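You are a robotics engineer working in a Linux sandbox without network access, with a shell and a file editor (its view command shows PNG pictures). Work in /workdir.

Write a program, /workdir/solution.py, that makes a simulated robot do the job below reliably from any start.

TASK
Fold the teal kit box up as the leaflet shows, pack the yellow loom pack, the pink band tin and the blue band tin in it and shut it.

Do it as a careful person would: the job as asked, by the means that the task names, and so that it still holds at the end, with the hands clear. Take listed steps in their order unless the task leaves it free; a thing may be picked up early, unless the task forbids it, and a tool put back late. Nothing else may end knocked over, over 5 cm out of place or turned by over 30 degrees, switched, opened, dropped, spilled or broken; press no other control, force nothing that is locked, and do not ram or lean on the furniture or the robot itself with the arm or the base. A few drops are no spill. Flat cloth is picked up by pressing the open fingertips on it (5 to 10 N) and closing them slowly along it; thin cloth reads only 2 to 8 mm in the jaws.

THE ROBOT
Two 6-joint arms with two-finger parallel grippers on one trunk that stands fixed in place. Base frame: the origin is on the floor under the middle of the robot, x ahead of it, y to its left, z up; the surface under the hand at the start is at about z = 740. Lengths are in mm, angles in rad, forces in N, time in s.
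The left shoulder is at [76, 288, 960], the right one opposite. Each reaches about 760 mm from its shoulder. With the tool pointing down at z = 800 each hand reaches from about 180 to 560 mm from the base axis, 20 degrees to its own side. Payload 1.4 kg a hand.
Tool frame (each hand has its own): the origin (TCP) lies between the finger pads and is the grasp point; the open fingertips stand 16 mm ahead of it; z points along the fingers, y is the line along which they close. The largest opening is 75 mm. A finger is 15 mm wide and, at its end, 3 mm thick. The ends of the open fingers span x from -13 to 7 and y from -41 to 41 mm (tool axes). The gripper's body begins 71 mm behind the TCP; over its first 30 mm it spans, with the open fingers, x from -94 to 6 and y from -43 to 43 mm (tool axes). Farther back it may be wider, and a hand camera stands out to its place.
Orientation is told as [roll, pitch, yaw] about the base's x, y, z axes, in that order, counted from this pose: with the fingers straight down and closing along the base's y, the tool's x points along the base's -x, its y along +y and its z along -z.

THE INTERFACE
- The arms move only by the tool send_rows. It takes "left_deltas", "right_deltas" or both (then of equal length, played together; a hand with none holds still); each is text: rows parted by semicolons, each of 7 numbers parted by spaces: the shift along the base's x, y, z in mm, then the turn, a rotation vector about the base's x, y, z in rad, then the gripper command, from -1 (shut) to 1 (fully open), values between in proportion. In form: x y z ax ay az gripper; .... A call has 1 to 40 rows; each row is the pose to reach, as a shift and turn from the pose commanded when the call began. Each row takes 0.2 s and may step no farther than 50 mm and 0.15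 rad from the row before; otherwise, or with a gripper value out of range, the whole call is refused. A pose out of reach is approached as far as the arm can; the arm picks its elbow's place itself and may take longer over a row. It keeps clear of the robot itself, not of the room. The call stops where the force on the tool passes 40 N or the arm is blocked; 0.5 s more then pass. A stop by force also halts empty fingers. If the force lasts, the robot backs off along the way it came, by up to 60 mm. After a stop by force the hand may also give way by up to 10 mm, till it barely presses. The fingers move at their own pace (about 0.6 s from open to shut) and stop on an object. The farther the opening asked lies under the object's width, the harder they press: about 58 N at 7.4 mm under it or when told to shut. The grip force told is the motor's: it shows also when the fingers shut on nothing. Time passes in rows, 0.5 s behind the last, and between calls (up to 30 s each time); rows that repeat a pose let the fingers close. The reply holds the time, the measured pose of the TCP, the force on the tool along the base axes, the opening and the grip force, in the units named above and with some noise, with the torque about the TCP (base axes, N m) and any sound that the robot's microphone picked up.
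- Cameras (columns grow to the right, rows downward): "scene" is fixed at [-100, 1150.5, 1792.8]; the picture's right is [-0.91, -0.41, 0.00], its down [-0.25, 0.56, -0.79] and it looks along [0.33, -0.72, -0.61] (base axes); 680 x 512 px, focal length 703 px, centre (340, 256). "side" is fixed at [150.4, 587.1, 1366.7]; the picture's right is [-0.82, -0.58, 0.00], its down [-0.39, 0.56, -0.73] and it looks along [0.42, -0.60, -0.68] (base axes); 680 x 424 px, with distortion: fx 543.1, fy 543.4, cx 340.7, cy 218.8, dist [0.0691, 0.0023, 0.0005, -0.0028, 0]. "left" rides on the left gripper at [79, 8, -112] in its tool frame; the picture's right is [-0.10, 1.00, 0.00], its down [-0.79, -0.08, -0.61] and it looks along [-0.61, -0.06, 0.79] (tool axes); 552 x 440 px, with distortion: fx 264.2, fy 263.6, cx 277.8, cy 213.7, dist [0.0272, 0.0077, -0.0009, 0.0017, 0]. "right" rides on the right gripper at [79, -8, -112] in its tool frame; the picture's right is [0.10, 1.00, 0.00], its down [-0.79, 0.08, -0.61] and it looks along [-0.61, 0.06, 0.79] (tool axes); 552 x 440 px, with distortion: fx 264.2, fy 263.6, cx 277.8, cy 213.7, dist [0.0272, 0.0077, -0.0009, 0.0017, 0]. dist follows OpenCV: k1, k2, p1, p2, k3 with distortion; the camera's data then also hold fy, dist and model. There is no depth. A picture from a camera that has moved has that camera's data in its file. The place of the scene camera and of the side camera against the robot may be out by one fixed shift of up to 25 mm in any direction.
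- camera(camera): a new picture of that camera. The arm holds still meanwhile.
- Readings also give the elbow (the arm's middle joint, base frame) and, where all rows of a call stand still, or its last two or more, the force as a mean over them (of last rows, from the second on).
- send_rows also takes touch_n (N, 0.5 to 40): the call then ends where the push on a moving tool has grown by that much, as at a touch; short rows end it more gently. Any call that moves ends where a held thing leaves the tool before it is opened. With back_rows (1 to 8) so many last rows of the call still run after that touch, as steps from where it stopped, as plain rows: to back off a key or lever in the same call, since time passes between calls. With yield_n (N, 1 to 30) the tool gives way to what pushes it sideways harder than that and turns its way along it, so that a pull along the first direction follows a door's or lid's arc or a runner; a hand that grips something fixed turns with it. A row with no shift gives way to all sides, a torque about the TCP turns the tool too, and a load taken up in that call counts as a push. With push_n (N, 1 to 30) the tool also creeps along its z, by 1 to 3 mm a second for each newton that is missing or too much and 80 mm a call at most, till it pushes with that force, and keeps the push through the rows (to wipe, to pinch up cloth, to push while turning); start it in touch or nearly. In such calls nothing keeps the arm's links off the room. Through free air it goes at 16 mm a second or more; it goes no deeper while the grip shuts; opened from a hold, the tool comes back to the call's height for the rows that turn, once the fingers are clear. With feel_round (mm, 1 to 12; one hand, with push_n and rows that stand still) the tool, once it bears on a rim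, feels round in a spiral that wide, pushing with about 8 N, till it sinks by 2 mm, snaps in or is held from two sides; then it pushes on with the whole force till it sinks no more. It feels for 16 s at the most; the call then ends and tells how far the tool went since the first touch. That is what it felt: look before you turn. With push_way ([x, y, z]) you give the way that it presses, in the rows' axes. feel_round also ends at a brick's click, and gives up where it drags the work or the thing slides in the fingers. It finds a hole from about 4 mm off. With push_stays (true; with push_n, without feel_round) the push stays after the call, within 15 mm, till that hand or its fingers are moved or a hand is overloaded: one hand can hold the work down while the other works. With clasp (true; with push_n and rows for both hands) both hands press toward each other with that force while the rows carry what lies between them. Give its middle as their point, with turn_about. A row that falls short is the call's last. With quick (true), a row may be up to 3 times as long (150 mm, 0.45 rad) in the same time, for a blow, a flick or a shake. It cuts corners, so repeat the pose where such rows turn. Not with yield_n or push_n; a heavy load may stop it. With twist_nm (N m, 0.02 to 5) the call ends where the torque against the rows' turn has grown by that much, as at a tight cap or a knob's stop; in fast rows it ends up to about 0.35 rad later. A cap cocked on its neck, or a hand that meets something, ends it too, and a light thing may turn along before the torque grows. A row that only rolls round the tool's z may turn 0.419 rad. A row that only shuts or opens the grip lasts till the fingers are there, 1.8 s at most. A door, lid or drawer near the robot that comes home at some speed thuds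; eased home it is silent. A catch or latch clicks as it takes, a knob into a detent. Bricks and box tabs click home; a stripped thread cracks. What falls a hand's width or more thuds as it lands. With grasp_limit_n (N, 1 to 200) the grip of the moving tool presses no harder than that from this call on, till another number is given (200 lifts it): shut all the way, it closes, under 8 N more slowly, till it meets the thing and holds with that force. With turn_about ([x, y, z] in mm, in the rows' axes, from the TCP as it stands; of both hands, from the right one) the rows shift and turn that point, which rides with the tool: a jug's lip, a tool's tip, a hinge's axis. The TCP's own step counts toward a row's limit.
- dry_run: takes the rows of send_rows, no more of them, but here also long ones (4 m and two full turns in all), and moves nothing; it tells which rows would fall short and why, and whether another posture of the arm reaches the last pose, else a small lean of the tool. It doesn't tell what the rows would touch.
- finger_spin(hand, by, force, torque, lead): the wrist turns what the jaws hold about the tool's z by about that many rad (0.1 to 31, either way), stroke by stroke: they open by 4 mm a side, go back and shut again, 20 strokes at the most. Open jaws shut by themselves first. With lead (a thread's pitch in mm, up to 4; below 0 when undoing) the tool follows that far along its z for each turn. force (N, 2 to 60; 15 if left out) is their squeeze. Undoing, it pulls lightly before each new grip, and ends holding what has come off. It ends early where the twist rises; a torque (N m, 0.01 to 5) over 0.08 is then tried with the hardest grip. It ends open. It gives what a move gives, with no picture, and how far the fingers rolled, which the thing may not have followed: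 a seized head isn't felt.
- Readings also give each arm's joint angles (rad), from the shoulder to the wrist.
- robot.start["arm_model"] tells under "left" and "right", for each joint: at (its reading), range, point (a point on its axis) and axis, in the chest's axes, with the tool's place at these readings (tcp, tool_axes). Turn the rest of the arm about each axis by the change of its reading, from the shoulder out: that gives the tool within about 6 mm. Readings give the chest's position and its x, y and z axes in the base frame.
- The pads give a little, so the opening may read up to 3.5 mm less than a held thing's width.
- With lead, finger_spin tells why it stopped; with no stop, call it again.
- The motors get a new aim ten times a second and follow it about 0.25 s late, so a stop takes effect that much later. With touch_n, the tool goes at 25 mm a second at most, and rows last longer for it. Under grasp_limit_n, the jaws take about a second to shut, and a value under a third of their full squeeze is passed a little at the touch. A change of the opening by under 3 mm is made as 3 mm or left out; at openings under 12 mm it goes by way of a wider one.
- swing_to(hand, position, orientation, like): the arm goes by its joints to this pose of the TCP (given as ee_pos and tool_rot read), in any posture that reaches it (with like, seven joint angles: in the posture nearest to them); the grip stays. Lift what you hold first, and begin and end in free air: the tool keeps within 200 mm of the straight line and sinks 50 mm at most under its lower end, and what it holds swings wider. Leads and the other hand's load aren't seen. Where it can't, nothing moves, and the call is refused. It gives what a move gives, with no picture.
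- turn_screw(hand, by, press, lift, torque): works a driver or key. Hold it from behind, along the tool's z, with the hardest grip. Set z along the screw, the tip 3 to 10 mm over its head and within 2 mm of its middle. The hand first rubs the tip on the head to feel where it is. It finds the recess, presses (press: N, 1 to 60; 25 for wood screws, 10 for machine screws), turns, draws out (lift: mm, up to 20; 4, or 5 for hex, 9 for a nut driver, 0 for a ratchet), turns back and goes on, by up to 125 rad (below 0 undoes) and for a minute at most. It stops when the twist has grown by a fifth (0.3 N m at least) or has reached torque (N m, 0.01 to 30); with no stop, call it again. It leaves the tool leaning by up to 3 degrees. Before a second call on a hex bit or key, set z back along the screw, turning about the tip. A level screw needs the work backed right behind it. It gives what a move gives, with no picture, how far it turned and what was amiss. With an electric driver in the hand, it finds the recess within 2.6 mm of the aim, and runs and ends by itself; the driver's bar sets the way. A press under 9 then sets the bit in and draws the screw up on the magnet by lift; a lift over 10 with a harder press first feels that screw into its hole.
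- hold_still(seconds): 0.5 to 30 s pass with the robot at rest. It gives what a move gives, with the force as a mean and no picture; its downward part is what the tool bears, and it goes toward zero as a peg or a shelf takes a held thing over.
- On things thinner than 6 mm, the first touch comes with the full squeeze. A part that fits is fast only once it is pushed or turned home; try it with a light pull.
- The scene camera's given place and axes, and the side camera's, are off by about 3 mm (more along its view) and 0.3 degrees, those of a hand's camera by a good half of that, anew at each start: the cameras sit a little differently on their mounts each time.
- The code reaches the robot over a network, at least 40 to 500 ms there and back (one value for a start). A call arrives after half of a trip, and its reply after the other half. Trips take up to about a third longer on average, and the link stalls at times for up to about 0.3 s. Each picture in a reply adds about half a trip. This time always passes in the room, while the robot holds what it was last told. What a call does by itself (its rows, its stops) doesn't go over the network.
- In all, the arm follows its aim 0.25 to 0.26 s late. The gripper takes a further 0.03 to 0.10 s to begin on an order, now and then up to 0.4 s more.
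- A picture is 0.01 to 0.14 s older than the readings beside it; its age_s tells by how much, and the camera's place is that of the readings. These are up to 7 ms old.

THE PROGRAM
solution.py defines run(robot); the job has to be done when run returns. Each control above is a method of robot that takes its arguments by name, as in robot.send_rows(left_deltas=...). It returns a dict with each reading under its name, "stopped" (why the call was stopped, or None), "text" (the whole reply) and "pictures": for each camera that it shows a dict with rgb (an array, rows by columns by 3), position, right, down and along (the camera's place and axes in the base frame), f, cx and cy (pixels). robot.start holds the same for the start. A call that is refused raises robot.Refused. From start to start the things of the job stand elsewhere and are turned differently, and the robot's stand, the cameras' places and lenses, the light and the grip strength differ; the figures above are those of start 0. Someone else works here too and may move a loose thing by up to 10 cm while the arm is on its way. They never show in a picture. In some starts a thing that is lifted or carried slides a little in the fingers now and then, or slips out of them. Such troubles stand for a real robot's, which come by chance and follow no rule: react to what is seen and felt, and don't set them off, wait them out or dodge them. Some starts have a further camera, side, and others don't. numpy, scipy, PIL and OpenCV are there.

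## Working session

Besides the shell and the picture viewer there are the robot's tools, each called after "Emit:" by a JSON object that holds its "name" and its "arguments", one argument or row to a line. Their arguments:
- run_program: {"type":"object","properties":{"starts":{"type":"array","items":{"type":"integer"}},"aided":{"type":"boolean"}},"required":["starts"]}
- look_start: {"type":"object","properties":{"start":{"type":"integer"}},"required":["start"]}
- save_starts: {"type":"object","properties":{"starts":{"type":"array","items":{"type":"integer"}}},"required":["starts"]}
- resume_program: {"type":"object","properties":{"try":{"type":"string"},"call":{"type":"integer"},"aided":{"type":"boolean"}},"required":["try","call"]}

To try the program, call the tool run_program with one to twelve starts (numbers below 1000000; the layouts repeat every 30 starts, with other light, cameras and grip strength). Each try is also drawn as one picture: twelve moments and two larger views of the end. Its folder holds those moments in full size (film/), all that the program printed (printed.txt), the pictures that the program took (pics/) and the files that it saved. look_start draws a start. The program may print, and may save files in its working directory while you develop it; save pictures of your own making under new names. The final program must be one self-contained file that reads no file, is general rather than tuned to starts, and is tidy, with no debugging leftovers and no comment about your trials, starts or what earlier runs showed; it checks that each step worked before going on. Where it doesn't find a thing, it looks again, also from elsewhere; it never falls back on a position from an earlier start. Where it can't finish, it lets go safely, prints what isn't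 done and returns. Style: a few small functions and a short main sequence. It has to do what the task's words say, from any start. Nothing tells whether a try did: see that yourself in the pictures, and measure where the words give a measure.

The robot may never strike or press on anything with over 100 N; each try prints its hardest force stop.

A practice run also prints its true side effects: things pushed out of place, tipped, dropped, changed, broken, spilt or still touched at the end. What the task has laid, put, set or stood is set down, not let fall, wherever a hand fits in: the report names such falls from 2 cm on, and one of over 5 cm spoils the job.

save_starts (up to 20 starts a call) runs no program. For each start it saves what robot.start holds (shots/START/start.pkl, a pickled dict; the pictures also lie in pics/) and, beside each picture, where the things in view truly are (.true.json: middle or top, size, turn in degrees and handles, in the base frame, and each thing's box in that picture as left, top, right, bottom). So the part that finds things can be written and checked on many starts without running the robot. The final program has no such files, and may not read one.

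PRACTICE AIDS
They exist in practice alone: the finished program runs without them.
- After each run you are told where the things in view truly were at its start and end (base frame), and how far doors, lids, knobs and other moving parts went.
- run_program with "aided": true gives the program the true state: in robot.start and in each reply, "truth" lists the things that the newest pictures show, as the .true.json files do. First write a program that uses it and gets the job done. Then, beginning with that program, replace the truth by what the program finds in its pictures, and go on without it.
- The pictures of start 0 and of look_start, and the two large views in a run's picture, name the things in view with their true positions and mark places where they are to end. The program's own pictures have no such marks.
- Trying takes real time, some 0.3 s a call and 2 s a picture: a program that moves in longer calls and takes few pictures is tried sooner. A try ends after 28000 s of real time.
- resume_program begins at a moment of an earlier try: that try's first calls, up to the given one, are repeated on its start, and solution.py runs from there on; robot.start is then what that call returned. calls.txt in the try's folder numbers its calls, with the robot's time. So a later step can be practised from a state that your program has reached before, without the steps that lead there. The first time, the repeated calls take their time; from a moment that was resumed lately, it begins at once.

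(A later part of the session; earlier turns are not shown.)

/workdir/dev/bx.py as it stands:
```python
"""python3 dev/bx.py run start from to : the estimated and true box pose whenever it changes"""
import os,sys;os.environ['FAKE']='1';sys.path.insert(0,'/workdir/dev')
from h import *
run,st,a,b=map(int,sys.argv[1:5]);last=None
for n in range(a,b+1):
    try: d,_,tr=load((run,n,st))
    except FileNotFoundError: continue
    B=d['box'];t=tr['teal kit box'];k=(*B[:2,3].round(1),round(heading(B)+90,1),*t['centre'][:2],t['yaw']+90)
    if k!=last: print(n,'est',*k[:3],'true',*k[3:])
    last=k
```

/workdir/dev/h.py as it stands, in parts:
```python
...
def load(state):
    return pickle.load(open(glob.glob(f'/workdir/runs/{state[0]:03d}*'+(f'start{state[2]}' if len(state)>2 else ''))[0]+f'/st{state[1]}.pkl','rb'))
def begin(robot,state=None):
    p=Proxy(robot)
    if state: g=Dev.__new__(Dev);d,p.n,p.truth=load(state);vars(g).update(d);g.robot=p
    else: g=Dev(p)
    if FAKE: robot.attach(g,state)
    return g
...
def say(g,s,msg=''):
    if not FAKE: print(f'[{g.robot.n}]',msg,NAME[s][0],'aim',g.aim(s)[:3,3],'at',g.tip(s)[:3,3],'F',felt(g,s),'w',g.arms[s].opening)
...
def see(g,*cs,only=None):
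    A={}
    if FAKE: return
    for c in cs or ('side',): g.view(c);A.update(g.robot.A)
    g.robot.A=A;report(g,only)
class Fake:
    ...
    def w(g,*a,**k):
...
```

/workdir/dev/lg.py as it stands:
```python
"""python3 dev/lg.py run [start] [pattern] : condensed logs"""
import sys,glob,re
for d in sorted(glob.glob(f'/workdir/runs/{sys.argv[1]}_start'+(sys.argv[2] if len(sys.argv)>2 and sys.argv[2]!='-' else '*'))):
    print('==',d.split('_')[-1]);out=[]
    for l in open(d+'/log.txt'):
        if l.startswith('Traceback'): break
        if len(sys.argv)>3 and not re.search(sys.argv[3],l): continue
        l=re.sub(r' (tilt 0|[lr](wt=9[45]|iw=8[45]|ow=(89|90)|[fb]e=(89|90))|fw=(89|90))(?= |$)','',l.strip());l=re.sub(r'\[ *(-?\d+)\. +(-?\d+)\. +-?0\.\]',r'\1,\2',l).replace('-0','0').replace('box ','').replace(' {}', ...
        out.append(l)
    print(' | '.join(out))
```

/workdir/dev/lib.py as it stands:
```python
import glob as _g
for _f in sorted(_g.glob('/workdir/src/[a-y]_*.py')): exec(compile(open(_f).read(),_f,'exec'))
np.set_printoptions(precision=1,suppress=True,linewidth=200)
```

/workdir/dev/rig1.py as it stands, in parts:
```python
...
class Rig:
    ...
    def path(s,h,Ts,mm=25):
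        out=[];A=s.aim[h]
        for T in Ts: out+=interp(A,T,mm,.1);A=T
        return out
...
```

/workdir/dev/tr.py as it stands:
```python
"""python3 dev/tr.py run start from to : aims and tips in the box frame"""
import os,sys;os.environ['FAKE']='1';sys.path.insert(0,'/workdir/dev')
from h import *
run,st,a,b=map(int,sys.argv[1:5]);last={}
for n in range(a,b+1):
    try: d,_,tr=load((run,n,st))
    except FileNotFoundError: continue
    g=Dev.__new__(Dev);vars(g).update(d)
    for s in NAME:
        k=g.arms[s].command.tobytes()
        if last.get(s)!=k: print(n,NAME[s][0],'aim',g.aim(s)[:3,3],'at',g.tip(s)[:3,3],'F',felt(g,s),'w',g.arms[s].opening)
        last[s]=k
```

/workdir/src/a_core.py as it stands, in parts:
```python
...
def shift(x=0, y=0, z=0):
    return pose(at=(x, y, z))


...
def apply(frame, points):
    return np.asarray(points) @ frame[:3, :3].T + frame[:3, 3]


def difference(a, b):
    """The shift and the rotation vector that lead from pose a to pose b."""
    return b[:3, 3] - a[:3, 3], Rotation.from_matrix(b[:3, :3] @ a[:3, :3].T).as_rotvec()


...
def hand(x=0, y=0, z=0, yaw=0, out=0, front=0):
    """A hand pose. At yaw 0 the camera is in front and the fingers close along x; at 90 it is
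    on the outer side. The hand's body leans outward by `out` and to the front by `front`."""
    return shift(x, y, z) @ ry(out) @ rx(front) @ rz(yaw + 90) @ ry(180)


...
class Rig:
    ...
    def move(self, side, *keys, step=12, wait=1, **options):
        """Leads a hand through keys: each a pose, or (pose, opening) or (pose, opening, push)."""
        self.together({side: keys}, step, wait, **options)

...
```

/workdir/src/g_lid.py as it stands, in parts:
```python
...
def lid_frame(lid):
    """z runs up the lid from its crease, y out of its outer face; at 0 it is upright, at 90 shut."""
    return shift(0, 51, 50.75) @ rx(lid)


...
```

```bash
cd /workdir && python3 dev/lg.py 113 40; python3 dev/lg.py 113 - "'[lr]be'" | cut -c1-400
```

```text
== start40
[0] #0 | calibrated -1 9 1.8 | calibrated 1 9 1.8 | agreeing 275 [63] 0,9 0 | still [0.2 0.2 0. ] | [63] #1 | yell 0.87 pink 0.64 blue 0.59 [68] #2 | agreeing 277 [79] 0,0 1 | agreeing 272 [90] -1,1 0 | agreeing 274 [101] -1,0 1 | agreeing 254 {bw: 33} [152] -3,-1 1 bw=32 llw=46 | [152] #3 | agreeing 232 {fw: 22} [195] -1,-1 1 bw=32 fw=22 lfe=46 llw=29 | [195] #4 | agreeing 241 {bw: 99} [230] 0,0 0 bw=99 fw=20 lbe=-37 lfe=30 llw=30 | [230] #5 | agreeing 152 [249] -1,-1 0 bw=97 fw=88 lbe=-36 lfe=30 llw=30 | agreeing 153 {rbe: -2} [258] 1,-1 0 bw=94 lbe=-36 lfe=30 llw=29 rlw=16 | [264] > roll_side 1 | Trying to fold and lock the right side: a side wall did not roll over | at make_side:49 roll_side:57 | agreeing 98 {row: 45} [289] 9,-2 0 bw=82 lbe=-36 lfe=30 llw=30 rlw=17 | agreeing 105 {row: 45} [292] 9,-2 0 bw=82 lbe=-36 lfe=30 llw=30 rfe=74 rlw=17 | Trying to fold and lock the right side: the is not seen clearly | at look:46 | agreeing 79 {row: 45} [301] 9,-2 0 bw=82 lbe=-36 lfe=30 llw=30 rlw=17 | agreeing 107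 {row: 45} [304] 9,-2 0 bw=82 lbe=-36 lfe=30 llw=30 rfe=74 rlw=17 | Trying to fold and lock the right side: the is not seen clearly | at look:46 | agreeing 98 {row: 45} [313] 9,-2 0 bw=82 lbe=-36 lfe=30 llw=30 rlw=17 | agreeing 105 {row: 45} [316] 9,-2 0 bw=82 lbe=-36 lfe=30 llw=30 rfe=74 rlw=17 | Trying to fold and lock the right side: the is not seen clearly | at look:46 | Not done: fold and lock the right side
== start31
agreeing 176 {rbe: 48} [234] 1,0 1 bw=91 fw=92 lbe=-34 lfe=25 llw=38 | agreeing 253 {lbe: 137} [295] 1,1 0 bw=88 l=-7 llw=53 riw=89 rwt=90
== start32
agreeing 171 {rbe: 138} [256] 1,-3 -1 bw=81 lbe=-25 lfe=35 llw=36 | agreeing 252 {lbe: 76} [317] 0,1 0 bw=88 l=-3 llw=64
== start33
agreeing 191 {rbe: 137} [249] -1,0 -1 bw=80 fw=88 lbe=-27 lfe=33 llw=37 | agreeing 253 {lbe: 79} [310] 0,1 -1 bw=88 l=-7 llw=54
== start37
agreeing 173 {rbe: 98} [230] 1,-1 -1 bw=81 fw=88 lbe=-32 lfe=30 llw=36 | agreeing 250 {lbe: 82} [291] 1,-1 0 bw=88 l=-7 llw=54 riw=86 rwt=93
== start38
agreeing 174 {rbe: 79} [236] 0,-1 -1 bw=81 fw=88 lbe=-31 lfe=31 llw=35 | agreeing 249 {lbe: 79} [297] 1,-1 -1 bw=88 l=-5 llw=52 riw=87 rwt=92
== start39
agreeing 154 {rbe: 139} [243] 1,-1 0 bw=82 fw=88 lbe=-33 lfe=34 llw=13 | agreeing 241 {lbe: 79} [304] -1,1 1 bw=89 l=-3 llw=13
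== start40
agreeing 153 {rbe: -2} [258] 1,-1 0 bw=94 lbe=-36 lfe=30 llw=29 rlw=16
== start42
agreeing 173 {rbe: 138} [251] 0,-1 0 bw=82 fw=88 lbe=-32 lfe=28 llw=37 | agreeing 254 {lbe: 76} [312] 0,1 0 bw=88 l=-6 llw=53 riw=87 rwt=93
```

```bash
cd /workdir && python3 dev/tr.py 113 33 503 538; python3 dev/bx.py 113 33 500 545; echo; python3 dev/tr.py 113 38 505 538;  python3 dev/bx.py 113 38 500 545; python3 dev/pm.py 113:33:516 113:33:539 113:42:543 113:38:500 113:32:536 113:40:258
```

```text
504 l aim [ 76.2 -37.6 165. ] at [ 76.  -37.7 166.5] F [-0.3  0.3 -0.8] w 0.0
504 r aim [190. -25. 110.] at [189.3 -24.6 109.4] F [ 0.2 -0.3  0.6] w 75.0
507 l aim [ 53. -51.  38.] at [ 54.  -52.3  38.6] F [-0.9  0.1 -1.3] w 30.8
509 l aim [ 53. -51.  38.] at [ 52.7 -52.1  38.4] F [ 0.4 -0.5 -0.2] w 1.3
511 l aim [ 53. -51.  38.] at [ 55.6 -53.9  35.5] F [ -0.2  -0.3 -14.7] w 1.3
513 l aim [ 53. -51.  38.] at [ 55.5 -53.8  35.8] F [ -0.6   0.2 -14.9] w 1.3
515 r aim [ 75. -40. 165.] at [ 76.6 -41.4 164.5] F [-0.  -0.  -0.3] w 0.0
518 r aim [190. -25. 110.] at [190.1 -24.1 110.1] F [ 0.  -0.4  0.1] w 0.0
520 r aim [ 32.  152.6 130.4] at [ 31.2 151.8 132.6] F [-0.1  0.2 -0.6] w 32.0
522 r aim [ 32.   23.8 148.8] at [ 30.7  27.2 156.1] F [-0.8  0.5 -1.7] w 32.0
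524 r aim [ 32.    1.2 110.9] at [ 29.1   5.3 117.6] F [-0.5  0.4 -1.5] w 23.3
526 l aim [190. -25. 110.] at [191.2 -25.8 111.1] F [-0.5  0.4 -1.2] w 19.8
528 r aim [ 32.  -21.1  84.5] at [ 29.6 -17.4  92. ] F [-0.   0.2 -1.7] w 23.5
530 r aim [ 32.  -29.   66.8] at [ 27.5 -26.   75.3] F [-1.1  1.7 -2.6] w 26.8
532 r aim [ 32.  -48.4  46.1] at [ 31.4 -48.6  47.9] F [ -0.3   0.1 -10.9] w 54.3
534 r aim [ 32.  -38.1 122.5] at [ 33.1 -38.6 121.5] F [-0.1 -0.2  0.1] w 54.2
536 r aim [259.5 -88.2 170. ] at [259.9 -88.5 169.2] F [-0.2 -0.2  0.4] w 54.2
538 l aim [ 75.2 -39.5 165. ] at [ 76.8 -39.2 165.4] F [-0.2  0.  -0.5] w 0.0
500 est 381.2 66.9 1.8 true 387.0 60.0 1.0
505 est 380.2 64.6 1.7 true 387.0 60.0 1.0
513 est 398.0 64.6 0.0 true 387.0 60.0 1.0
516 est 396.7 64.0 0.3 true 403.0 59.0 -1.0
539 est 393.8 62.9 -1.0 true 402.0 58.0 -1.0

505 l aim [ 53. -51.  38.] at [ 54.6 -52.   35.6] F [ -0.    0.1 -14.4] w 1.6
505 r aim [ 75. -40. 165.] at [ 74.6 -38.7 163.8] F [ 0.3 -0.2  0.8] w 0.0
508 r aim [190. -25. 110.] at [188.5 -25.1 110.8] F [ 0.2 -0.2  0. ] w 0.0
510 r aim [ 32.  152.6 130.4] at [ 31.2 152.4 130.7] F [-0.  -0.2  0. ] w 32.0
512 r aim [ 32.   23.8 148.8] at [ 31.4  29.3 156.1] F [-0.9  0.1 -1.5] w 32.0
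514 r aim [ 32.    1.2 110.9] at [ 29.2   5.3 117.2] F [-0.   0.1 -1.4] w 22.2
516 l aim [190. -25. 110.] at [189.9 -24.  111.2] F [-0.2  0.2 -0.5] w 19.5
518 r aim [ 32.  -21.1  84.5] at [ 28.8 -17.5  91.6] F [-0.6  0.7 -1.7] w 22.6
520 r aim [ 32.  -29.   66.8] at [ 28.1 -24.9  74.5] F [ 0.2 -0.2 -1.2] w 25.7
522 r aim [ 32.  -48.4  46.1] at [ 34.9 -47.9  43. ] F [ 0.3 -1.  -8.3] w 53.8
524 r aim [ 32.  -38.1 122.5] at [ 33.2 -38.9 122.1] F [-0.1  0.  -0.2] w 53.4
526 r aim [259.  -88.3 170. ] at [258.2 -88.5 169.8] F [-0.  -0.   0.2] w 53.4
528 l aim [ 75.4 -39.2 165. ] at [ 75.8 -39.1 163.5] F [ 0.3 -0.3  0.8] w 0.0
531 l aim [190. -25. 110.] at [189.6 -24.6 109.6] F [ 0.3 -0.1  0.1] w 0.0
533 l aim [258.5 -88.5 170. ] at [258.2 -87.3 168.6] F [-0.1 -0.5  1.2] w 0.0
535 r aim [190. -25. 110.] at [187.8 -23.6 110.2] F [ 0.4 -0.2  1. ] w 53.4
537 r aim [261.4 -79.3 170. ] at [261.2 -80.4 170.8] F [-0.2  0.3 -0.7] w 53.4
501 est 378.7 62.6 1.8 true 383.0 66.0 2.0
503 est 398.0 62.6 0.0 true 383.0 66.0 2.0
506 est 395.4 62.4 0.6 true 399.0 65.0 0.0
529 est 394.0 58.7 -1.0 true 398.0 62.0 -1.0
```

View /workdir/pics/a.png

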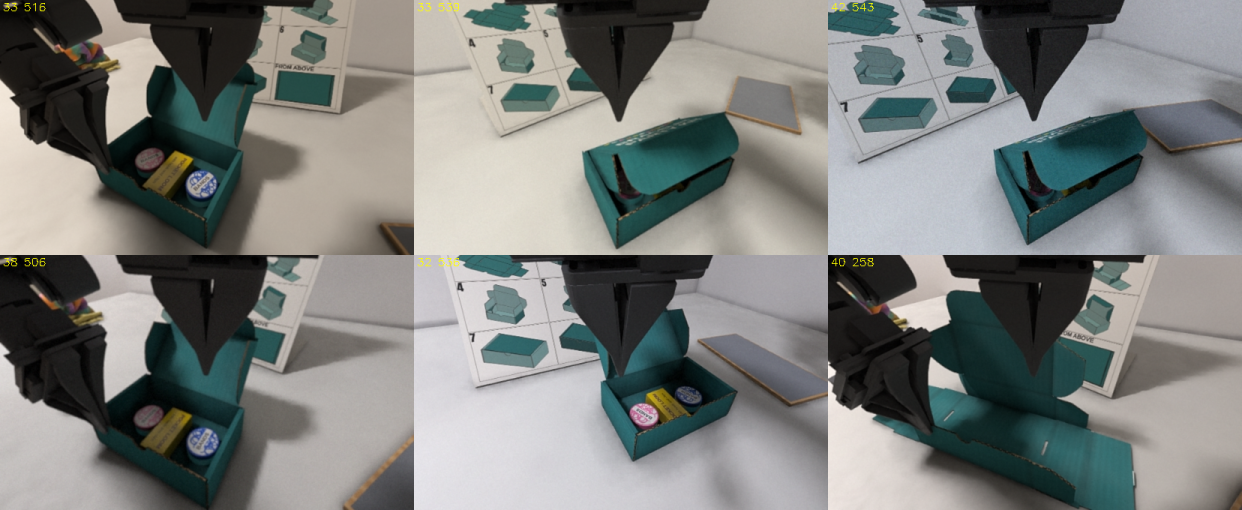

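```bash
cd /workdir && cat > solution.py <<'EOF'
import sys;sys.path.insert(0,'/workdir/dev')
from h import *
@main
def run(robot):
    g=begin(robot,(113,528,33))
    turned = hand(yaw=90, out=29)
    def cradle(lid, tuck, depth=25):
        half = (180 - tuck) / 2
        between = lid_frame(lid) @ shift(32, 0, 99.6) @ rx(-half) @ shift(0, 0, -depth * cos(half))
        return between @ rx(max(0, 18 - lid + half)) @ turned, 50 * sin(half) + 3 * cos(half)
    def on_top(lid, width=54, lean=12, force=0):
        return shift(*apply(lid_frame(lid), (32, 1, 73))) @ rx(lean) @ shift(0, -width / 2) @ turned, width, (0, 0, -force)
    see(g,'scene','right')
    for k in (cradle(66, 125), cradle(71, 120),on_top(73, 48, 15), on_top(76), on_top(84), on_top(90, force=3), on_top(90, force=10), on_top(90, force=18),on_top(90), on_top(80), on_top(60)):
        g.move(RIGHT,k,step=6);say(g,RIGHT);see(g,'scene','right')
EOF
grep -n "" runs/113_start33/calls.txt | sed -n '526,530p' | cut -c1-150; ls runs/113_start33/*.pkl | grep -c st; python3 dev/tr.py 113 32 516 535
```

```text
526:526 818.6 s send_rows
527:527 819.0 s dry_run
528:528 821.4 s send_rows
529:529 821.6 s dry_run
530:530 823.2 s send_rows
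444
516 l aim [ 75.7 -38.7 165. ] at [ 77.8 -39.8 159. ] F [ 0.8 -0.   3.3] w 0.0
516 r aim [190. -25. 110.] at [188.9 -29.1 107.5] F [ 1.  -0.2  1. ] w 75.0
519 l aim [ 53. -51.  38.] at [ 48.2 -33.7  53.6] F [-2.6 -0.6 -4.4] w 31.1
521 l aim [ 53. -51.  38.] at [ 51.9 -48.3  40.8] F [ 0.1 -0.7  0.8] w 0.0
523 l aim [ 87.5 -51.  113.9] at [ 91.3 -54.  109. ] F [-0.2  0.   2.1] w 17.9
525 r aim [206.7 -34.6 169.9] at [204.9 -36.7 169.7] F [ 0.6 -0.1 -0.2] w 75.0
527 l aim [190. -25. 110.] at [193.2 -29.3 106. ] F [-0.4  0.6  1.7] w 17.9
529 l aim [261.4 -67.6 170. ] at [265.3 -69.7 165.5] F [-0.8  0.1  3.7] w 17.9
531 r aim [190. -25. 110.] at [189.3 -26.7 109.9] F [ 0.4  0.1 -0.6] w 75.0
533 r aim [258.5 -78.  170. ] at [260.  -79.3 168.5] F [ 0.2 -0.2  0.5] w 75.0
535 l aim [ 75.8 -38.5 165. ] at [ 78.5 -40.7 158.6] F [0.7 0.  3.3] w 0.0
```

Emit:
{"name": "resume_program", "arguments": {
  "try": "113_start33",
  "call": 528,
  "aided": true
}}

```text
start 33: the program ran to its end; ended at 854 s after 46 calls; force stops 0; side effects: kit box flap is still touched; picture: runs/114_start33/film.png
truly, at the start (base frame, mm): teal kit box middle [405.0, -4.0, 741.0], turned -71.0 degrees; yellow loom pack middle [502.0, -392.0, 758.0], turned -152.0 degrees; teal kit box inside top [409.0, -3.0, 742.0], turned -71.0 degrees; pink band tin middle [431.0, -260.0, 757.0], turned -152.0 degrees; blue band tin middle [466.0, -326.0, 757.0], turned -152.0 degrees; teal kit box front wall middle [333.0, -28.0, 741.0], turned to 0.0 degrees (shut 90.0, open 0.0); teal kit box left front ear middle [300.0, 72.0, 741.0], turned to -0.0 degrees (shut 90.0, open 0.0); teal kit box left outer wall middle [369.0, 101.0, 741.0], turned to -0.0 degrees (shut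 90.0, open 0.0); teal kit box left wall top middle [360.0, 127.0, 741.0], turned to -0.0 degrees (shut 90.0, open 0.0); teal kit box right front ear middle [368.0, -127.0, 741.0], turned to -0.0 degrees (shut 90.0, open 0.0); teal kit box left inner wall middle [352.0, 152.0, 741.0], turned to -0.0 degrees (shut 90.0, open 0.0); teal kit box left back ear middle [441.0, 120.0, 741.0], turned to 0.0 degrees (shut 90.0, open 0.0); teal kit box right outer wall middle [440.0, -109.0, 741.0], turned to -0.0 degrees (shut 90.0, open 0.0); teal kit box back wall middle [477.0, 21.0, 741.0], turned to -0.0 degrees (shut 90.0, open 0.0); teal kit box right wall top middle [449.0, -135.0, 741.0], turned to -0.0 degrees (shut 90.0, open 0.0); teal kit box right inner wall middle [458.0, -160.0, 741.0], turned to -0.0 degrees (shut 90.0, open 0.0)
truly, at the end (base frame, mm): teal kit box middle [403.0, 60.0, 741.0], turned -92.0 degrees; yellow loom pack middle [398.0, 58.0, 752.0], turned 178.0 degrees; teal kit box inside top [407.0, 59.0, 742.0], turned -92.0 degrees; pink band tin middle [405.0, 100.0, 751.0], turned -32.0 degrees; blue band tin middle [402.0, 9.0, 751.0], turned -17.0 degrees; teal kit box tuck flap middle [349.0, 61.0, 820.0], turned to 73.9 degrees (shut 90.0, open 0.0); teal kit box right lid wing middle [396.0, -16.0, 798.0], turned to 95.6 degrees (shut 90.0, open 0.0); teal kit box lid middle [408.0, 59.0, 814.0], turned to 61.6 degrees (shut 90.0, open 0.0); teal kit box right wall top middle [400.0, -24.0, 791.0], turned to 94.4 degrees (shut 90.0, open 0.0); teal kit box right front ear middle [371.0, -23.0, 764.0], turned to 89.5 degrees (shut 90.0, open 0.0); teal kit box front wall middle [352.0, 61.0, 766.0], turned to 90.6 degrees (shut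 90.0, open 0.0); teal kit box right inner wall middle [400.0, -21.0, 766.0], turned to 84.8 degrees (shut 90.0, open 0.0); teal kit box right outer wall middle [400.0, -26.0, 766.0], turned to 89.5 degrees (shut 90.0, open 0.0); teal kit box right back ear middle [429.0, -25.0, 764.0], turned to 89.5 degrees (shut 90.0, open 0.0); teal kit box back wall middle [453.0, 58.0, 766.0], turned to 91.3 degrees (shut 90.0, open 0.0); teal kit box left lid wing middle [400.0, 136.0, 798.0], turned to 92.1 degrees (shut 90.0, open 0.0)
truly, parts that move: teal kit box front wall turns from 90 (shut) to 0 (open) degrees: 0 at the start, 0 to 91.6 on the way, 90.6 at the end; teal kit box left front ear turns from 90 (shut) to 0 (open) degrees: -0 at the start, -0 to 172 on the way, 89.4 at the end; teal kit box left outer wall turns from 90 (shut) to 0 (open) degrees: -0 at the start, -0 to 90.5 on the way, 89.5 at the end; teal kit box left wall top turns from 90 (shut) to 0 (open) degrees: -0 at the start, -0.2 to 100.4 on the way, 95.2 at the end; teal kit box right front ear turns from 90 (shut) to 0 (open) degrees: -0 at the start, -0 to 172 on the way, 89.5 at the end; teal kit box left inner wall turns from 90 (shut) to 0 (open) degrees: -0 at the start, -0 to 102.8 on the way, 84 at the end; teal kit box left back ear turns from 90 (shut) to 0 (open) degrees: 0 at the start, -51 to 171.5 on the way, 89.4 at the end; teal kit box right outer wall turns from 90 (shut) to 0 (open) degrees: -0 at the start, -0 to 90.5 on the way, 89.5 at the end
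finished
```

```bash
cd /workdir && python3 dev/lg.py 114 | tr '|' '\n'; python3 dev/pm.py 114:33:530 114:33:535 114:33:539 114:33:543 114:33:547 114:33:555 114:33:559 114:33:563 114:33:567 
```

```text
== start33
[530] -2,1 -1 bw=91 l=51 llw=92 rlw=96 tf=138 
 [532]  r aim [ 32.  -26.2  73.9] at [ 29.1 -22.   82.1] F [ 0.1 0.  -1.3] w 26.1 
 [534] -3,2 -1 bw=92 l=58 llw=92 rlw=96 tf=134 
 [536]  r aim [ 32.  -29.   66.8] at [ 27.6 -25.5  74.3] F [0.7  0.8 -2.1] w 26.1 
 [538] -3,3 -1 bw=92 l=64 llw=92 rlw=96 tf=133 
 [540]  r aim [ 32.  -41.7  66.8] at [ 27.7 -37.5  73.6] F [0.3  0.  -1.9] w 47.8 
 [542] -2,0 -1 bw=92 l=66 llw=92 rlw=96 tf=87 
 [544]  r aim [ 32.  -46.   63.8] at [ 28.3 -39.2  71. ] F [0.1 0.5 -1.6] w 53.8 
 [546] -2,0 -1 bw=92 l=68 llw=92 rlw=96 tf=83 
 [548]  r aim [ 32.  -47.9  53.8] at [ 27.9 -42.2  60.6] F [0.2 0.3 -1.7] w 53.8 
 [550] -2,0 -1 bw=92 l=78 llw=92 rlw=96 tf=83 
 [552]  r aim [ 32.  -48.4  46.1] at [ 28.5 -44.7  51.7] F [0.4 0.  -4.7] w 54.0 
 [554] -2,0 -2 bw=92 fw=91 l=85 llw=92 rlw=96 tf=69 
 [556]  r aim [ 32.  -48.4  46.1] at [ 30.4 -46.7  48. ] F [ 0.2  0.3 -10.3] w 54.0 
 [558] -2,0 -2 bw=92 fw=92 l=87 llw=92 rlw=96 tf=61 
 [560]  r aim [ 32.  -48.4  46.1] at [ 31.4 -48.5  45.6] F [  0.1  0.7 -16.3] w 54.1 
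 [562] -2,0 -2 bw=92 fw=92 l=87 llw=92 rlw=96 tf=51 
 [564]  r aim [ 32.  -48.4  46.1] at [ 29.6 -42.3  50.8] F [ 0.2 0.9 0.6] w 53.8 
 [566] -2,0 -2 bw=92 fw=92 l=87 llw=92 rlw=96 tf=54 
 [568]  r aim [ 32.  -47.1  58.8] at [ 30.2 -42.7  61.8] F [ 0.3 0.7 0.2] w 53.8 
 [570] -2,0 -2 bw=92 fw=91 l=78 llw=92 rlw=96 tf=66 
 [572]  r aim [ 32.  -38.1  82.5] at [ 33.1 -39.4  82.4] F [0.1  0.1 0.5] w 53.8 
 [574] -2,0 -2 bw=91 fw=91 l=62 llw=92 rlw=96 tf=74
```

View /workdir/pics/a.png

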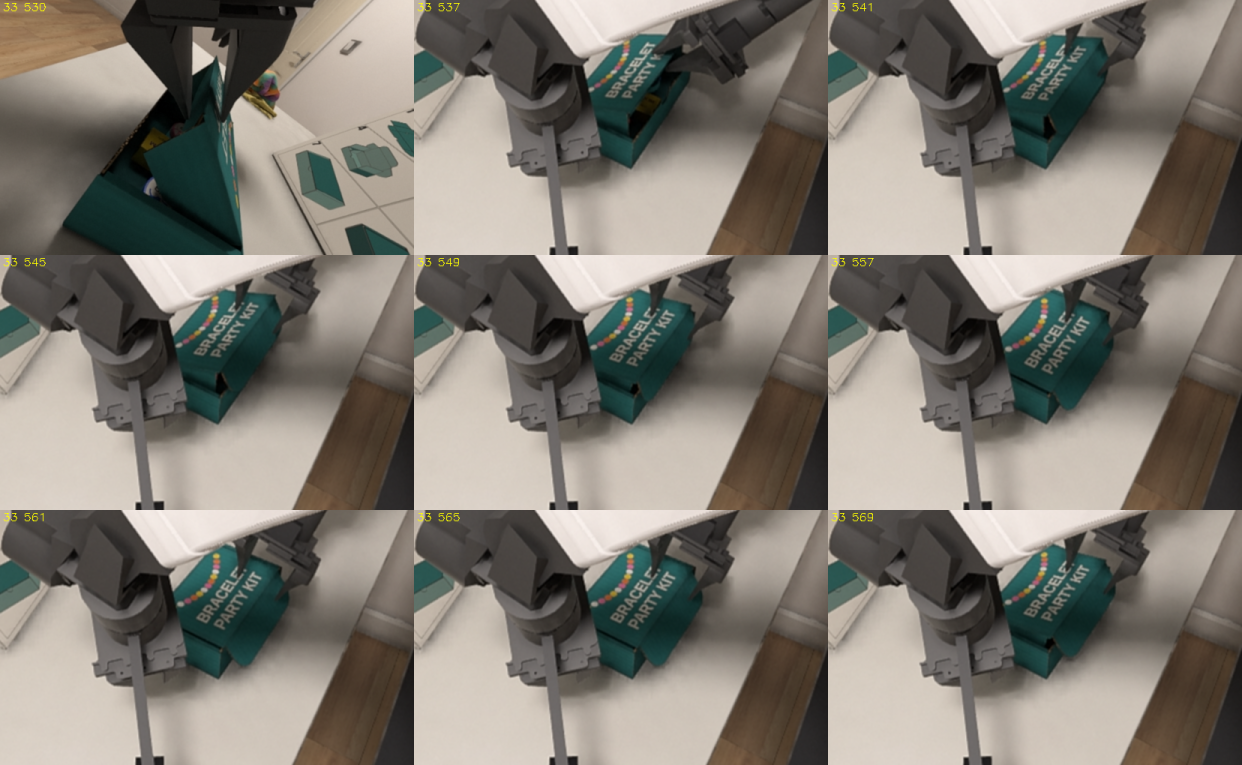

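```bash
cd /workdir && python3 dev/bx.py 113 32 360 545; python3 dev/lg.py 113 32 | sed 's/.*#7/#7/' | cut -c1-1800; echo; python3 dev/lg.py 113 39 | cut -c1-1500; echo; python3 dev/tr.py 113 39 100 160 | grep ' l aim'
```

```text
360 est 390.5 85.8 -0.3 true 398.0 89.0 0.0
369 est 391.7 85.9 0.4 true 397.0 87.0 1.0
377 est 375.0 60.0 4.0 true 397.0 87.0 1.0
394 est 375.0 60.0 4.0 true 387.0 61.0 4.0
407 est 375.5 70.5 2.0 true 381.0 71.0 2.0
410 est 375.5 70.4 2.0 true 381.0 71.0 2.0
428 est 374.6 69.5 2.1 true 381.0 71.0 2.0
441 est 377.5 67.0 1.9 true 382.0 70.0 3.0
444 est 376.5 68.7 2.0 true 382.0 70.0 3.0
475 est 381.8 68.5 0.3 true 386.0 72.0 1.0
478 est 380.9 69.8 0.4 true 386.0 72.0 1.0
499 est 377.6 70.0 0.0 true 386.0 72.0 1.0
512 est 383.0 70.7 1.0 true 389.0 72.0 1.0
517 est 382.8 68.9 1.1 true 389.0 72.0 1.0
536 est 401.1 32.3 -1.1 true 408.0 36.0 -1.0
== start32
#7 | [351] > crease_wing -1 | [360] 0,1 0 bw=90 llw=94 | [362] #8 | agreeing 333 [369] 2,-1 0 l=-3 llw=94 | [383] > crease_wing 1 | ! 389 stopped in row 6 (right hand): the held thing left the tool; the commanded pose is now the measured one | [394] 2,5 -1 llw=94 lwt=96 rlw=96 | [394] #9 | agreeing 286 {l: -49} [407] 2,-1 -1 bw=90 l=-42 lwt=96 rlw=96 tf=71 | [407] #10 | agreeing 293 [410] 2,-1 -1 bw=90 l=-42 lwt=96 rlw=96 tf=71 | [410] > take yellow loom pack | yell 0.9 [425] > put yellow loom pack | agreeing 217 [428] 1,-1 -1 bw=90 l=-42 lwt=96 | agreeing 165 [441] 0,-2 0 bw=90 l=-42 llw=94 lwt=96 rlw=96 tf=71 | yell 0.77 in at [-1.2 -4.5] -179 [441] #11 | agreeing 292 [444] 1,-1 0 bw=90 l=-42 lwt=96 rlw=96 tf=71 | [444] > take pink band tin | pink 0.7 [459] > put pink band tin | agreeing 86 [462] 1,-1 0 bw=90 l=-42 llw=94 lwt=96 tf=71 | agreeing 194 [475] -1,-3 0 bw=89 l=-43 llw=92 lwt=96 rlw=96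 tf=70 | pink 0.63 in at [-42.5  0.6] 90 [475] #12 | agreeing 282 [478] 0,-2 0 bw=89 l=-43 lwt=96 rlw=96 tf=70 | [478] > take blue band tin | blue 0.61 blue 0.58 [496] > put blue band tin | agreeing 158 [499] 1,2 0 bw=89 l=-43 lwt=96 rlw=96 tf=70 | agreeing 187 [512] 1,-1 -1 bw=90 l=-43 llw=92 lwt=96 rlw=96 tf=70 | blue 0.64 in at [47.6 -2.9] 89 [512] #13 | agreeing 371 [517] 0,-1 -1 llw=92 lwt=96 rlw=96 | Trying to shut the lid: the front wall is not between the fingers | at close:88 hold:110 clamp:90 | agreeing 349 {l: -50} [536] -1,0 0 l=-42 llw=92 tf=70 | agreeing 360 [549] -1,0 0 llw=92 | Trying to shut the lid: the front wall is not between the fingers | at close:88 hold:110 clamp:90 | agreeing 353 {l: -49} [568] -1,-1 -1 l=-42 llw=92 tf=70 | agreeing 368 [581] -1,-1 -1 llw=92 rlw=96 | Trying to shut the lid: the front wall is not between the fingers | at close:88 hold:11

== start39
[0] #0 | calibrated -1 9 1.6 | calibrated 1 9 1.5 | agreeing 313 [63] -1,1 0 | still [ 0.9 0.5  0. ] | [63] #1 | yell 0.6 pink 0.61 blue 0.3 yell 0.6 blue 0.3 yell 0.6 blue 0.3 yell 0.91 blue 0.51 [77] #2 | agreeing 293 [88] -1,0 0 | agreeing 262 {bw: 38} [139] -2,0 1 bw=36 llw=47 | [139] #3 | agreeing 244 {fw: 20} [182] 0,0 1 bw=35 fw=21 l=3 lfe=45 llw=12 | [182] #4 | agreeing 228 {bw: 96} [215] -1,0 0 bw=96 fw=19 lbe=-33 lfe=34 llw=13 | [215] #5 | agreeing 173 [234] 0,-2 0 bw=94 fw=88 lbe=-33 lfe=34 llw=13 | agreeing 154 {rbe: 139} [243] 1,-1 0 bw=82 fw=88 lbe=-33 lfe=34 llw=13 | [249] > roll_side 1 | ! 265 heard: click | [268] 0,3 1 lfe=34 | [268] > lock_side 1 | [277] 0,3 1 bw=89 lbe=-33 lfe=34 llw=13 | [277] #6 | agreeing 168 [284] 2,2 0 lfe=34 llw=13 | agreeing 216 [295] -1,1 0 bw=89 llw=13 | agreeing 241 {lbe: 79} [304] -1,1 1 bw=89 l=-3 llw=13 | [310] > roll_side -1 | ! 326 heard: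 click | [329] [-1.  3.  1.] 1 llw=21 | [329] > lock_side -1 | [338] -1,3 1 bw=89 llw=21 | [338] #7 | [338] > crease_wing -1 | [347] -1,3 1 bw=90 llw=13 | [349] #8 | agreeing 293 [356] 0,-1 0 llw=13 | [370] > crease_wing 1 | [379] [-2.  3.  1.] 0 tilt 1 bw=90 llw=13 rlw=91 | [379] #9 | agreeing 208 {l: -38} [392] 1,2 0 bw=89 l=-44 rlw=91 tf=71 | [392] #10 | agreeing 200 [395] 0,2 0 bw=89 l=-44 rlw=91 tf=71 | [395] > take yellow loom pack | yell 0.89 [410] > put yellow loom pack | agreeing 193 [413] 2,2 0 bw=89 l=-44 rlw=91 | agreeing 145 [426] 0,-1 0 bw=89 l=-44 rlw=91 tf=71 | yell 0.82 in at

100 l aim [ 91.9 173.7   3.9] at [ 88.7 173.6   4.9] F [-8.7  0.1 -2. ] w 55.7
102 l aim [ 85.4 173.7  25.8] at [ 85.8 173.6  20.6] F [-8.1 -0.3 -0.6] w 55.7
104 l aim [ 91.7 173.7  24.7] at [ 93.1 173.5  23.7] F [-0.1 -0.1  0.4] w 55.0
106 l aim [101.7 173.7  14.7] at [102.  175.   15.5] F [-0.2 -0.2 -0.2] w 55.0
108 l aim [ 99.7 173.7   1.7] at [101.8 171.7   3.8] F [-0.7  0.3 -3.4] w 55.0
110 l aim [ 91.1 173.7   3.8] at [ 88.7 171.2   4.7] F [-6.7  0.4 -2.4] w 55.4
112 l aim [ 85.4 173.7  25.7] at [ 81.3 171.1  26.5] F [-6.3  0.6 -2.4] w 55.4
114 l aim [ 63.2 173.7  34.1] at [ 62.9 171.2  34.7] F [-2.   0.1 -0.5] w 55.2
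116 l aim [ 77.2 158.   20. ] at [ 78.6 158.   18.7] F [-0.  -0.2  0.4] w 1.0
122 l aim [ 77.2 118.6  71.4] at [ 77.7 115.2  69.2] F [-0.2  1.5 -1.1] w 1.0
128 l aim [ 77.2  70.7 108.2] at [ 78.5  71.3 106.8] F [ 0.2 -4.4  1.8] w 1.0
130 l aim [ 77.2 119.4  83.8] at [ 80.4 116.2  80.3] F [-0.2 -0.   0.6] w 1.2
132 l aim [106.9  89.4 117. ] at [106.7  89.1 116.9] F [-0.2  0.  -0.1] w 50.2
138 l aim [ 77.8 -34.2 165. ] at [ 77.5 -33.8 163.8] F [ 0.3 -0.4  1. ] w 0.0
141 l aim [140. -20. 110.] at [139.1 -20.4 110.2] F [0.1 0.1 0.1] w 0.0
147 l aim [113.  -63.3  52.7] at [113.2 -63.7  52.4] F [-0.   0.   0.5] w 55.2
149 l aim [113.  -63.3  14.7] at [112.9 -63.9  14.2] F [ 0.1 -0.   0.9] w 55.2
151 l aim [111.  -63.3   1.7] at [112.5 -63.8   3.1] F [-0.7  0.1 -3.8] w 55.2
153 l aim [100.9 -63.3   3.1] at [100.  -64.    3.6] F [-9.1  0.2 -2.2] w 55.9
155 l aim [ 95.9 -63.3  27.7] at [ 93.6 -64.1  27.3] F [-7.9 -0.  -2.3] w 55.7
157 l aim [103.  -63.3  24.7] at [104.3 -65.6  24.6] F [-0.3  0.2 -0. ] w 55.2
159 l aim [113.  -63.3  14.7] at [113.4 -64.5  13.7] F [0.1 0.  1.3] w 55.2
```

```bash
cd /workdir && python3 dev/tr.py 113 32 374 415; grep -n "" runs/113_start32/calls.txt | sed -n '386,394p'; grep -c "left the tool" runs/113_start*/log.txt; cat > /tmp/t.py <<'EOF'
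import os,sys;os.environ['FAKE']='1';sys.path.insert(0,'/workdir/dev')
from h import *
last={}
for n in list(range(360,420))+list(range(510,540)):
    try: d,_,tr=load((113,n,32))
    except FileNotFoundError: continue
    for s in NAME:
        a=d['arms'][s];w,t=difference(a.command,a.reading);k=w.tobytes()
        if last.get(s)!=k and s==LEFT: print(n,NAME[s][0],'reading-command',w,np.degrees(t),'read',a.reading[:3,3])
        last[s]=k
EOF
python3 /tmp/t.py
```

```text
375 l aim [ 53. -51.  38.] at [ 54.2 -52.1  36.9] F [ -0.3   0.2 -14.6] w 1.4
375 r aim [189.8 -28.5 110. ] at [190.2 -27.8 109.9] F [-0.   0.1 -0.2] w 19.9
377 l aim [ 53. -51.  38.] at [ 55.1 -52.3  36.9] F [ -1.2   0.4 -16. ] w 1.4
379 r aim [103.2  51.  112. ] at [104.8  53.3 110. ] F [ 0.1 -0.6  0.7] w 1.0
383 r aim [ 93.    2.5 166.5] at [ 92.7   1.8 164.8] F [ 0.  -0.2  0.7] w 30.2
385 r aim [152.2  48.5 105. ] at [152.   47.7 105.4] F [ 0.1 -0.2 -0.4] w 46.1
387 r aim [ 55.2  48.5 105. ] at [ 56.8  44.9 104.6] F [-0.7  0.6 -0.7] w 42.2
391 l aim [ 53. -51.  38.] at [ 54.  -51.6  36.6] F [  0.3  -0.1 -13.9] w 1.4
391 r aim [ 55.2  49.  105. ] at [ 55.4  52.1 105.8] F [-0.1 -0.4  0.4] w 5.1
393 r aim [152.2  48.5 105. ] at [151.7  44.5 102.3] F [0.5 0.3 0.4] w 45.2
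396 r aim [ 42.   39.7 171.5] at [ 40.1  40.2 174. ] F [-0.1  0.4 -0.6] w 1.0
398 r aim [ 42.  132.2  66.2] at [ 39.7 137.9  77.3] F [-0.1 -0.1 -1.2] w 1.0
400 r aim [ 59.1  89.2 184.4] at [ 58.5  86.9 181.2] F [0.2 0.  0.5] w 30.0
402 l aim [190. -25. 110.] at [193.4 -27.8 105.8] F [-0.4  0.2  2.3] w 19.8
404 l aim [263.9 -46.7 170. ] at [266.3 -50.8 167.1] F [-0.6  0.4  1.7] w 19.8
406 r aim [ 72.  -45.1 165. ] at [ 70.8 -47.  162.5] F [ 0.7 -0.3  1. ] w 0.0
409 r aim [ 73.6 -42.6 165. ] at [ 71.6 -44.2 163.5] F [ 0.9 -0.3  0.5] w 0.0
412 r aim [190. -25. 110.] at [189.1 -26.8 108.3] F [ 0.9 -0.6  0.8] w 0.0
414 r aim [333.5 112.   71. ] at [333.2 110.   71. ] F [-0.  -0.6 -0.4] w 62.4
386:386 504.3 s dry_run
387:387 507.2 s send_rows
388:388 507.3 s dry_run
389:389 510.1 s send_rows
390:390 510.2 s dry_run
391:391 511.2 s send_rows
392:392 511.3 s dry_run
393:393 515.3 s send_rows
394:394 515.4 s camera
runs/113_start31/log.txt:0
runs/113_start32/log.txt:1
runs/113_start33/log.txt:0
runs/113_start37/log.txt:0
runs/113_start38/log.txt:0
runs/113_start39/log.txt:0
runs/113_start40/log.txt:0
runs/113_start42/log.txt:0
360 l reading-command [ 0.1 -0.6  1.3] [-0.3 -0.2 -0.1] read [450.5 251.7 855.9]
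362 l reading-command [ 1.8 -0.2 -0.3] [-0.2 -0.3 -0.3] read [313.8 351.  924. ]
364 l reading-command [ 1.8 -0.4 -0.4] [-0.3 -0.3 -0.3] read [313.8 350.8 923.9]
368 l reading-command [-0.9  0.5 -0.5] [-0.3  0.3 -0.2] read [355.4 166.6 918.8]
371 l reading-command [ 1.  -0.8  3.9] [-0.5 -0.6 -0. ] read [349.9 150.8 790.4]
373 l reading-command [ 1.2 -0.9  3.9] [-0.5 -0.7  0.1] read [350.1 150.7 790.4]
375 l reading-command [ 33.  -29.1  37.4] [-10.3  -6.8  -1.2] read [349.6 152.4 788.1]
377 l reading-command [ 40.  -32.9  39. ] [-10.9  -8.4  -2.3] read [328.4 123.9 788.4]
379 l reading-command [ 39.8 -33.   39. ] [-10.9  -8.4  -2.3] read [328.2 123.8 788.4]
383 l reading-command [ 41.2 -33.9  39. ] [-10.7  -9.3  -3. ] read [329.6 122.9 788.4]
385 l reading-command [ 41.1 -33.9  39. ] [-10.7  -9.4  -2.9] read [329.5 122.9 788.4]
387 l reading-command [ 41.2 -33.9  38.9] [-10.7  -9.3  -3. ] read [329.6 122.9 788.3]
391 l reading-command [ 40.7 -34.   38.8] [-10.6  -9.1  -2.7] read [329.1 122.8 788.2]
393 l reading-command [ 40.9 -34.1  38.8] [-10.6  -9.1  -2.7] read [329.3 122.7 788.2]
396 l reading-command [ 41.1 -34.1  38.8] [-10.5  -9.1  -2.7] read [329.5 122.7 788.2]
400 l reading-command [ 41.2 -34.1  38.8] [-10.5  -9.1  -2.6] read [329.6 122.7 788.2]
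402 l reading-command [-2.9  1.6 -4.4] [0.7 1.3 0.2] read [339.8 259.6 859.4]
404 l reading-command [-3.9  0.7 -5.2] [0.2 1.7 0.2] read [310.9 326.4 921.6]
406 l reading-command [-3.5  1.2 -4.7] [0.1 1.6 0.3] read [311.3 326.9 922.1]
409 l reading-command [-3.7  1.  -4.6] [0.1 1.6 0.4] read [311.1 326.7 922.2]
412 l reading-command [-3.6  1.1 -4.6] [0.1 1.6 0.4] read [311.2 326.8 922.2]
414 l reading-command [-3.5  1.1 -4.5] [0.1 1.6 0.4] read [311.3 326.8 922.3]
417 l reading-command [-3.4  1.1 -4.4] [0.2 1.5 0.4] read [311.4 326.8 922.4]
511 l reading-command [-2.7  1.6 -3.6] [0.3 1.5 0.5] read [312.1 327.3 923.2]
514 l reading-command [-2.7  1.5 -3.6] [0.3 1.5 0.5] read [312.1 327.2 923.2]
516 l reading-command [-2.9  3.3 -5.9] [-0.1  2.1  0.3] read [345.9 154.  913.5]
519 l reading-command [18.5 -4.3 18.1] [-1.3 -4.7 -0.1] read [357.5 129.5 804.8]
521 l reading-command [ 4.3 -1.4  5.5] [ 0.2 -1.4  0.1] read [343.3 132.4 792.2]
523 l reading-command [-4.2  3.5 -7.5] [1.9 1.3 0.4] read [337.6 171.7 860.2]
525 l reading-command [-4.4  3.3 -7.7] [1.9 1.3 0.4] read [337.4 171.5 860. ]
527 l reading-command [-3.7  1.5 -3.2] [0.6 1.3 0.1] read [356.2 270.4 859.4]
529 l reading-command [-1.7  2.5 -6.7] [0.2 1.9 0.4] read [313.  337.1 920. ]
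531 l reading-command [-1.6  2.  -6.3] [0.2 1.8 0.3] read [313.1 336.6 920.4]
533 l reading-command [-1.6  2.1 -6.3] [0.2 1.8 0.3] read [313.1 336.7 920.4]
535 l reading-command [-4.   3.7 -6.3] [0.1 2.2 0.5] read [344.6 152.6 913.1]
538 l reading-command [-2.8  3.7 -5. ] [0.9 1.  0.1] read [383.6 235.9 857.8]
```

```bash
cd /workdir && python3 dev/tr.py 113 40 249 266 ; python3 dev/bx.py 113 40 200 290; python3 dev/tr.py 113 38 226 236; cat > solution.py <<'EOF'
import sys;sys.path.insert(0,'/workdir/dev')
from h import *
@main
def run(robot):
    g=begin(robot,(113,249,40));side=RIGHT
    sweep = [hand(x, y, z, 0, out, front) for x, y, z, out, front in (
        (175, 105, 60, 35, 20), (104, 105, 14, 46, 16), (105, 74, 13, 46, 16), (114, 54, 12, 43, 18), (114, 36, 11, 42, 20),
        (103, 20, 10, 40, 30), (86, 12, 9, 34, 40), (66, 15, 9, 26, 45), (52, 26, 9, 22, 45), (47, 38, 9, 22, 45))]
    g.move(side, (hand(185, 0, 70, 45, 35, 15), 0, FREE), step=25, wait=0)
    for k in sweep[:8]:
        g.move(side,k,step=12);say(g,RIGHT);see(g,'scene','right')
EOF
```

```text
249 l aim [ 51.4 -61.6  36. ] at [ 52.1 -57.1  34.2] F [  1.   -0.6 -12.9] w 1.6
249 r aim [ 70.4 -59.3 165. ] at [ 72.4 -62.1 164.2] F [-0.2  0.  -0.4] w 0.0
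251 r aim [104. 105.  14.] at [106.2 110.8  19.6] F [-1.4  0.2 -1.1] w 0.0
253 r aim [47. 38.  9.] at [94.8 78.3 26.1] F [-6.1 -4.  -0.7] w 0.0
255 r aim [65.  0. 65.] at [92.9  7.1 54.1] F [-3.  -1.8  1.4] w 0.0
257 r aim [ 69.7 -48.7 165. ] at [ 73.3 -50.3 163.8] F [ 0.1 -0.2 -0.4] w 0.0
260 r aim [112. -95.  22.] at [112.6 -93.7  22.6] F [-0.4 -0.1 -0.2] w 0.0
262 r aim [ 42. -36.  22.] at [ 42.1 -36.2  23.6] F [-1.7 -1.8 -1.2] w 0.0
264 r aim [ 70. -15.  75.] at [ 69.4 -14.2  73.7] F [ 0.3 -0.2  1. ] w 0.0
266 r aim [205.  -4.  12.] at [204.7  -5.3  11.8] F [ 0.4 -0.6 -0.2] w 0.0
201 est 376.1 106.6 6.6 true 384.0 107.0 7.0
230 est 373.7 109.1 6.8 true 383.0 108.0 7.0
249 est 384.2 111.1 6.9 true 392.0 111.0 7.0
258 est 379.7 123.7 7.7 true 388.0 122.0 7.0
289 est 379.7 123.7 7.7 true 388.0 113.0 7.0
226 l aim [ 52. -51.  36.] at [ 52.  -46.8  35. ] F [  0.9  -0.5 -13.4] w 1.6
226 r aim [ 71.4 -46.1 165. ] at [ 72.2 -46.3 166.9] F [-0.4  0.3 -0.9] w 0.0
229 r aim [104. 105.  14.] at [104.2 104.4  14.2] F [ 0.4 -0.6 -0.1] w 0.0
231 r aim [47. 38.  9.] at [48.1 40.3 10.9] F [-0.7  1.8 -0.8] w 0.0
233 r aim [65.  0. 65.] at [65.2 -1.5 63.6] F [ 0.2 -0.1  0.3] w 0.0
235 r aim [ 71.4 -46.1 165. ] at [ 71.9 -45.5 164.8] F [-0.3 -0.   0.2] w 0.0
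```

Emit:
{"name": "resume_program", "arguments": {
  "try": "113_start40",
  "call": 249,
  "aided": true
}}

```text
start 40: the program ran to its end; ended at 411 s after 34 calls; force stops 0; side effects: kit box front is still touched; kit box right back ear is still touched; picture: runs/115_start40/film.png
truly, at the start (base frame, mm): teal kit box middle [277.0, 181.0, 741.0], turned -93.0 degrees; yellow loom pack middle [457.0, -241.0, 758.0], turned -119.0 degrees; teal kit box inside top [281.0, 181.0, 742.0], turned -93.0 degrees; pink band tin middle [325.0, -169.0, 757.0], turned -119.0 degrees; blue band tin middle [391.0, -205.0, 757.0], turned -119.0 degrees; party goods board middle [391.0, -205.0, 744.0], turned -119.0 degrees; teal kit box right outer wall middle [271.0, 70.0, 741.0], turned to -0.0 degrees (shut 90.0, open 0.0); teal kit box right wall top middle [270.0, 43.0, 741.0], turned to -0.0 degrees (shut 90.0, open 0.0); teal kit box right front ear middle [197.0, 80.0, 741.0], turned to -0.0 degrees (shut 90.0, open 0.0); teal kit box right inner wall middle [269.0, 17.0, 741.0], turned to -0.0 degrees (shut 90.0, open 0.0); teal kit box right back ear middle [346.0, 72.0, 741.0], turned to 0.0 degrees (shut 90.0, open 0.0); teal kit box front wall middle [201.0, 185.0, 741.0], turned to 0.0 degrees (shut 90.0, open 0.0); teal kit box back wall middle [353.0, 178.0, 741.0], turned to -0.0 degrees (shut 90.0, open 0.0); teal kit box right lid wing middle [425.0, 78.0, 741.0], turned to 0.0 degrees (shut 90.0, open 0.0); teal kit box lid middle [428.0, 174.0, 741.0], turned to -0.0 degrees (shut 90.0, open 0.0); teal kit box left outer wall middle [282.0, 292.0, 741.0], turned to -0.0 degrees (shut 90.0, open 0.0)
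truly, at the end (base frame, mm): teal kit box middle [390.0, 115.0, 742.0], turned -82.0 degrees; yellow loom pack middle [457.0, -241.0, 758.0], turned -119.0 degrees; teal kit box inside top [394.0, 115.0, 743.0], turned -82.0 degrees; pink band tin middle [325.0, -169.0, 757.0], turned -119.0 degrees; blue band tin middle [391.0, -205.0, 757.0], turned -119.0 degrees; teal kit box right back ear middle [442.0, 17.0, 764.0], turned to 23.8 degrees (shut 90.0, open 0.0); teal kit box right wall top middle [408.0, -23.0, 741.0], turned to 2.1 degrees (shut 90.0, open 0.0); teal kit box left front ear middle [337.0, 211.0, 764.0], turned to 30.3 degrees (shut 90.0, open 0.0); teal kit box right outer wall middle [405.0, 5.0, 741.0], turned to -1.6 degrees (shut 90.0, open 0.0); teal kit box right inner wall middle [412.0, -49.0, 742.0], turned to 0.3 degrees (shut 90.0, open 0.0); teal kit box front wall middle [339.0, 108.0, 766.0], turned to 89.1 degrees (shut 90.0, open 0.0); teal kit box left outer wall middle [376.0, 225.0, 741.0], turned to 0.7 degrees (shut 90.0, open 0.0); teal kit box right lid wing middle [440.0, 25.0, 843.0], turned to -1.2 degrees (shut 90.0, open 0.0); teal kit box right front ear middle [353.0, 4.0, 766.0], turned to 0.5 degrees (shut 90.0, open 0.0); teal kit box left lid wing middle [405.0, 211.0, 840.0], turned to 29.6 degrees (shut 90.0, open 0.0); teal kit box left wall top middle [372.0, 252.0, 741.0], turned to 0.1 degrees (shut 90.0, open 0.0)
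truly, parts that move: teal kit box right outer wall turns from 90 (shut) to 0 (open) degrees: -0 at the start, -3 to 1.7 on the way, -1.6 at the end; teal kit box right wall top turns from 90 (shut) to 0 (open) degrees: -0 at the start, -0.3 to 2.5 on the way, 2.1 at the end; teal kit box right front ear turns from 90 (shut) to 0 (open) degrees: -0 at the start, -0 to 0.6 on the way, 0.5 at the end; teal kit box right inner wall turns from 90 (shut) to 0 (open) degrees: -0 at the start, -0 to 1.9 on the way, 0.3 at the end; teal kit box right back ear turns from 90 (shut) to 0 (open) degrees: 0 at the start, -72.8 to 23.8 on the way, 23.8 at the end; teal kit box front wall turns from 90 (shut) to 0 (open) degrees: 0 at the start, 0 to 90.8 on the way, 89.1 at the end; teal kit box back wall turns from 90 (shut) to 0 (open) degrees: -0 at the start, -0 to 164.9 on the way, 96.9 at the end; teal kit box right lid wing turns from 90 (shut) to 0 (open) degrees: 0 at the start, -1.4 to 0.1 on the way, -1.2 at the end
finished
```

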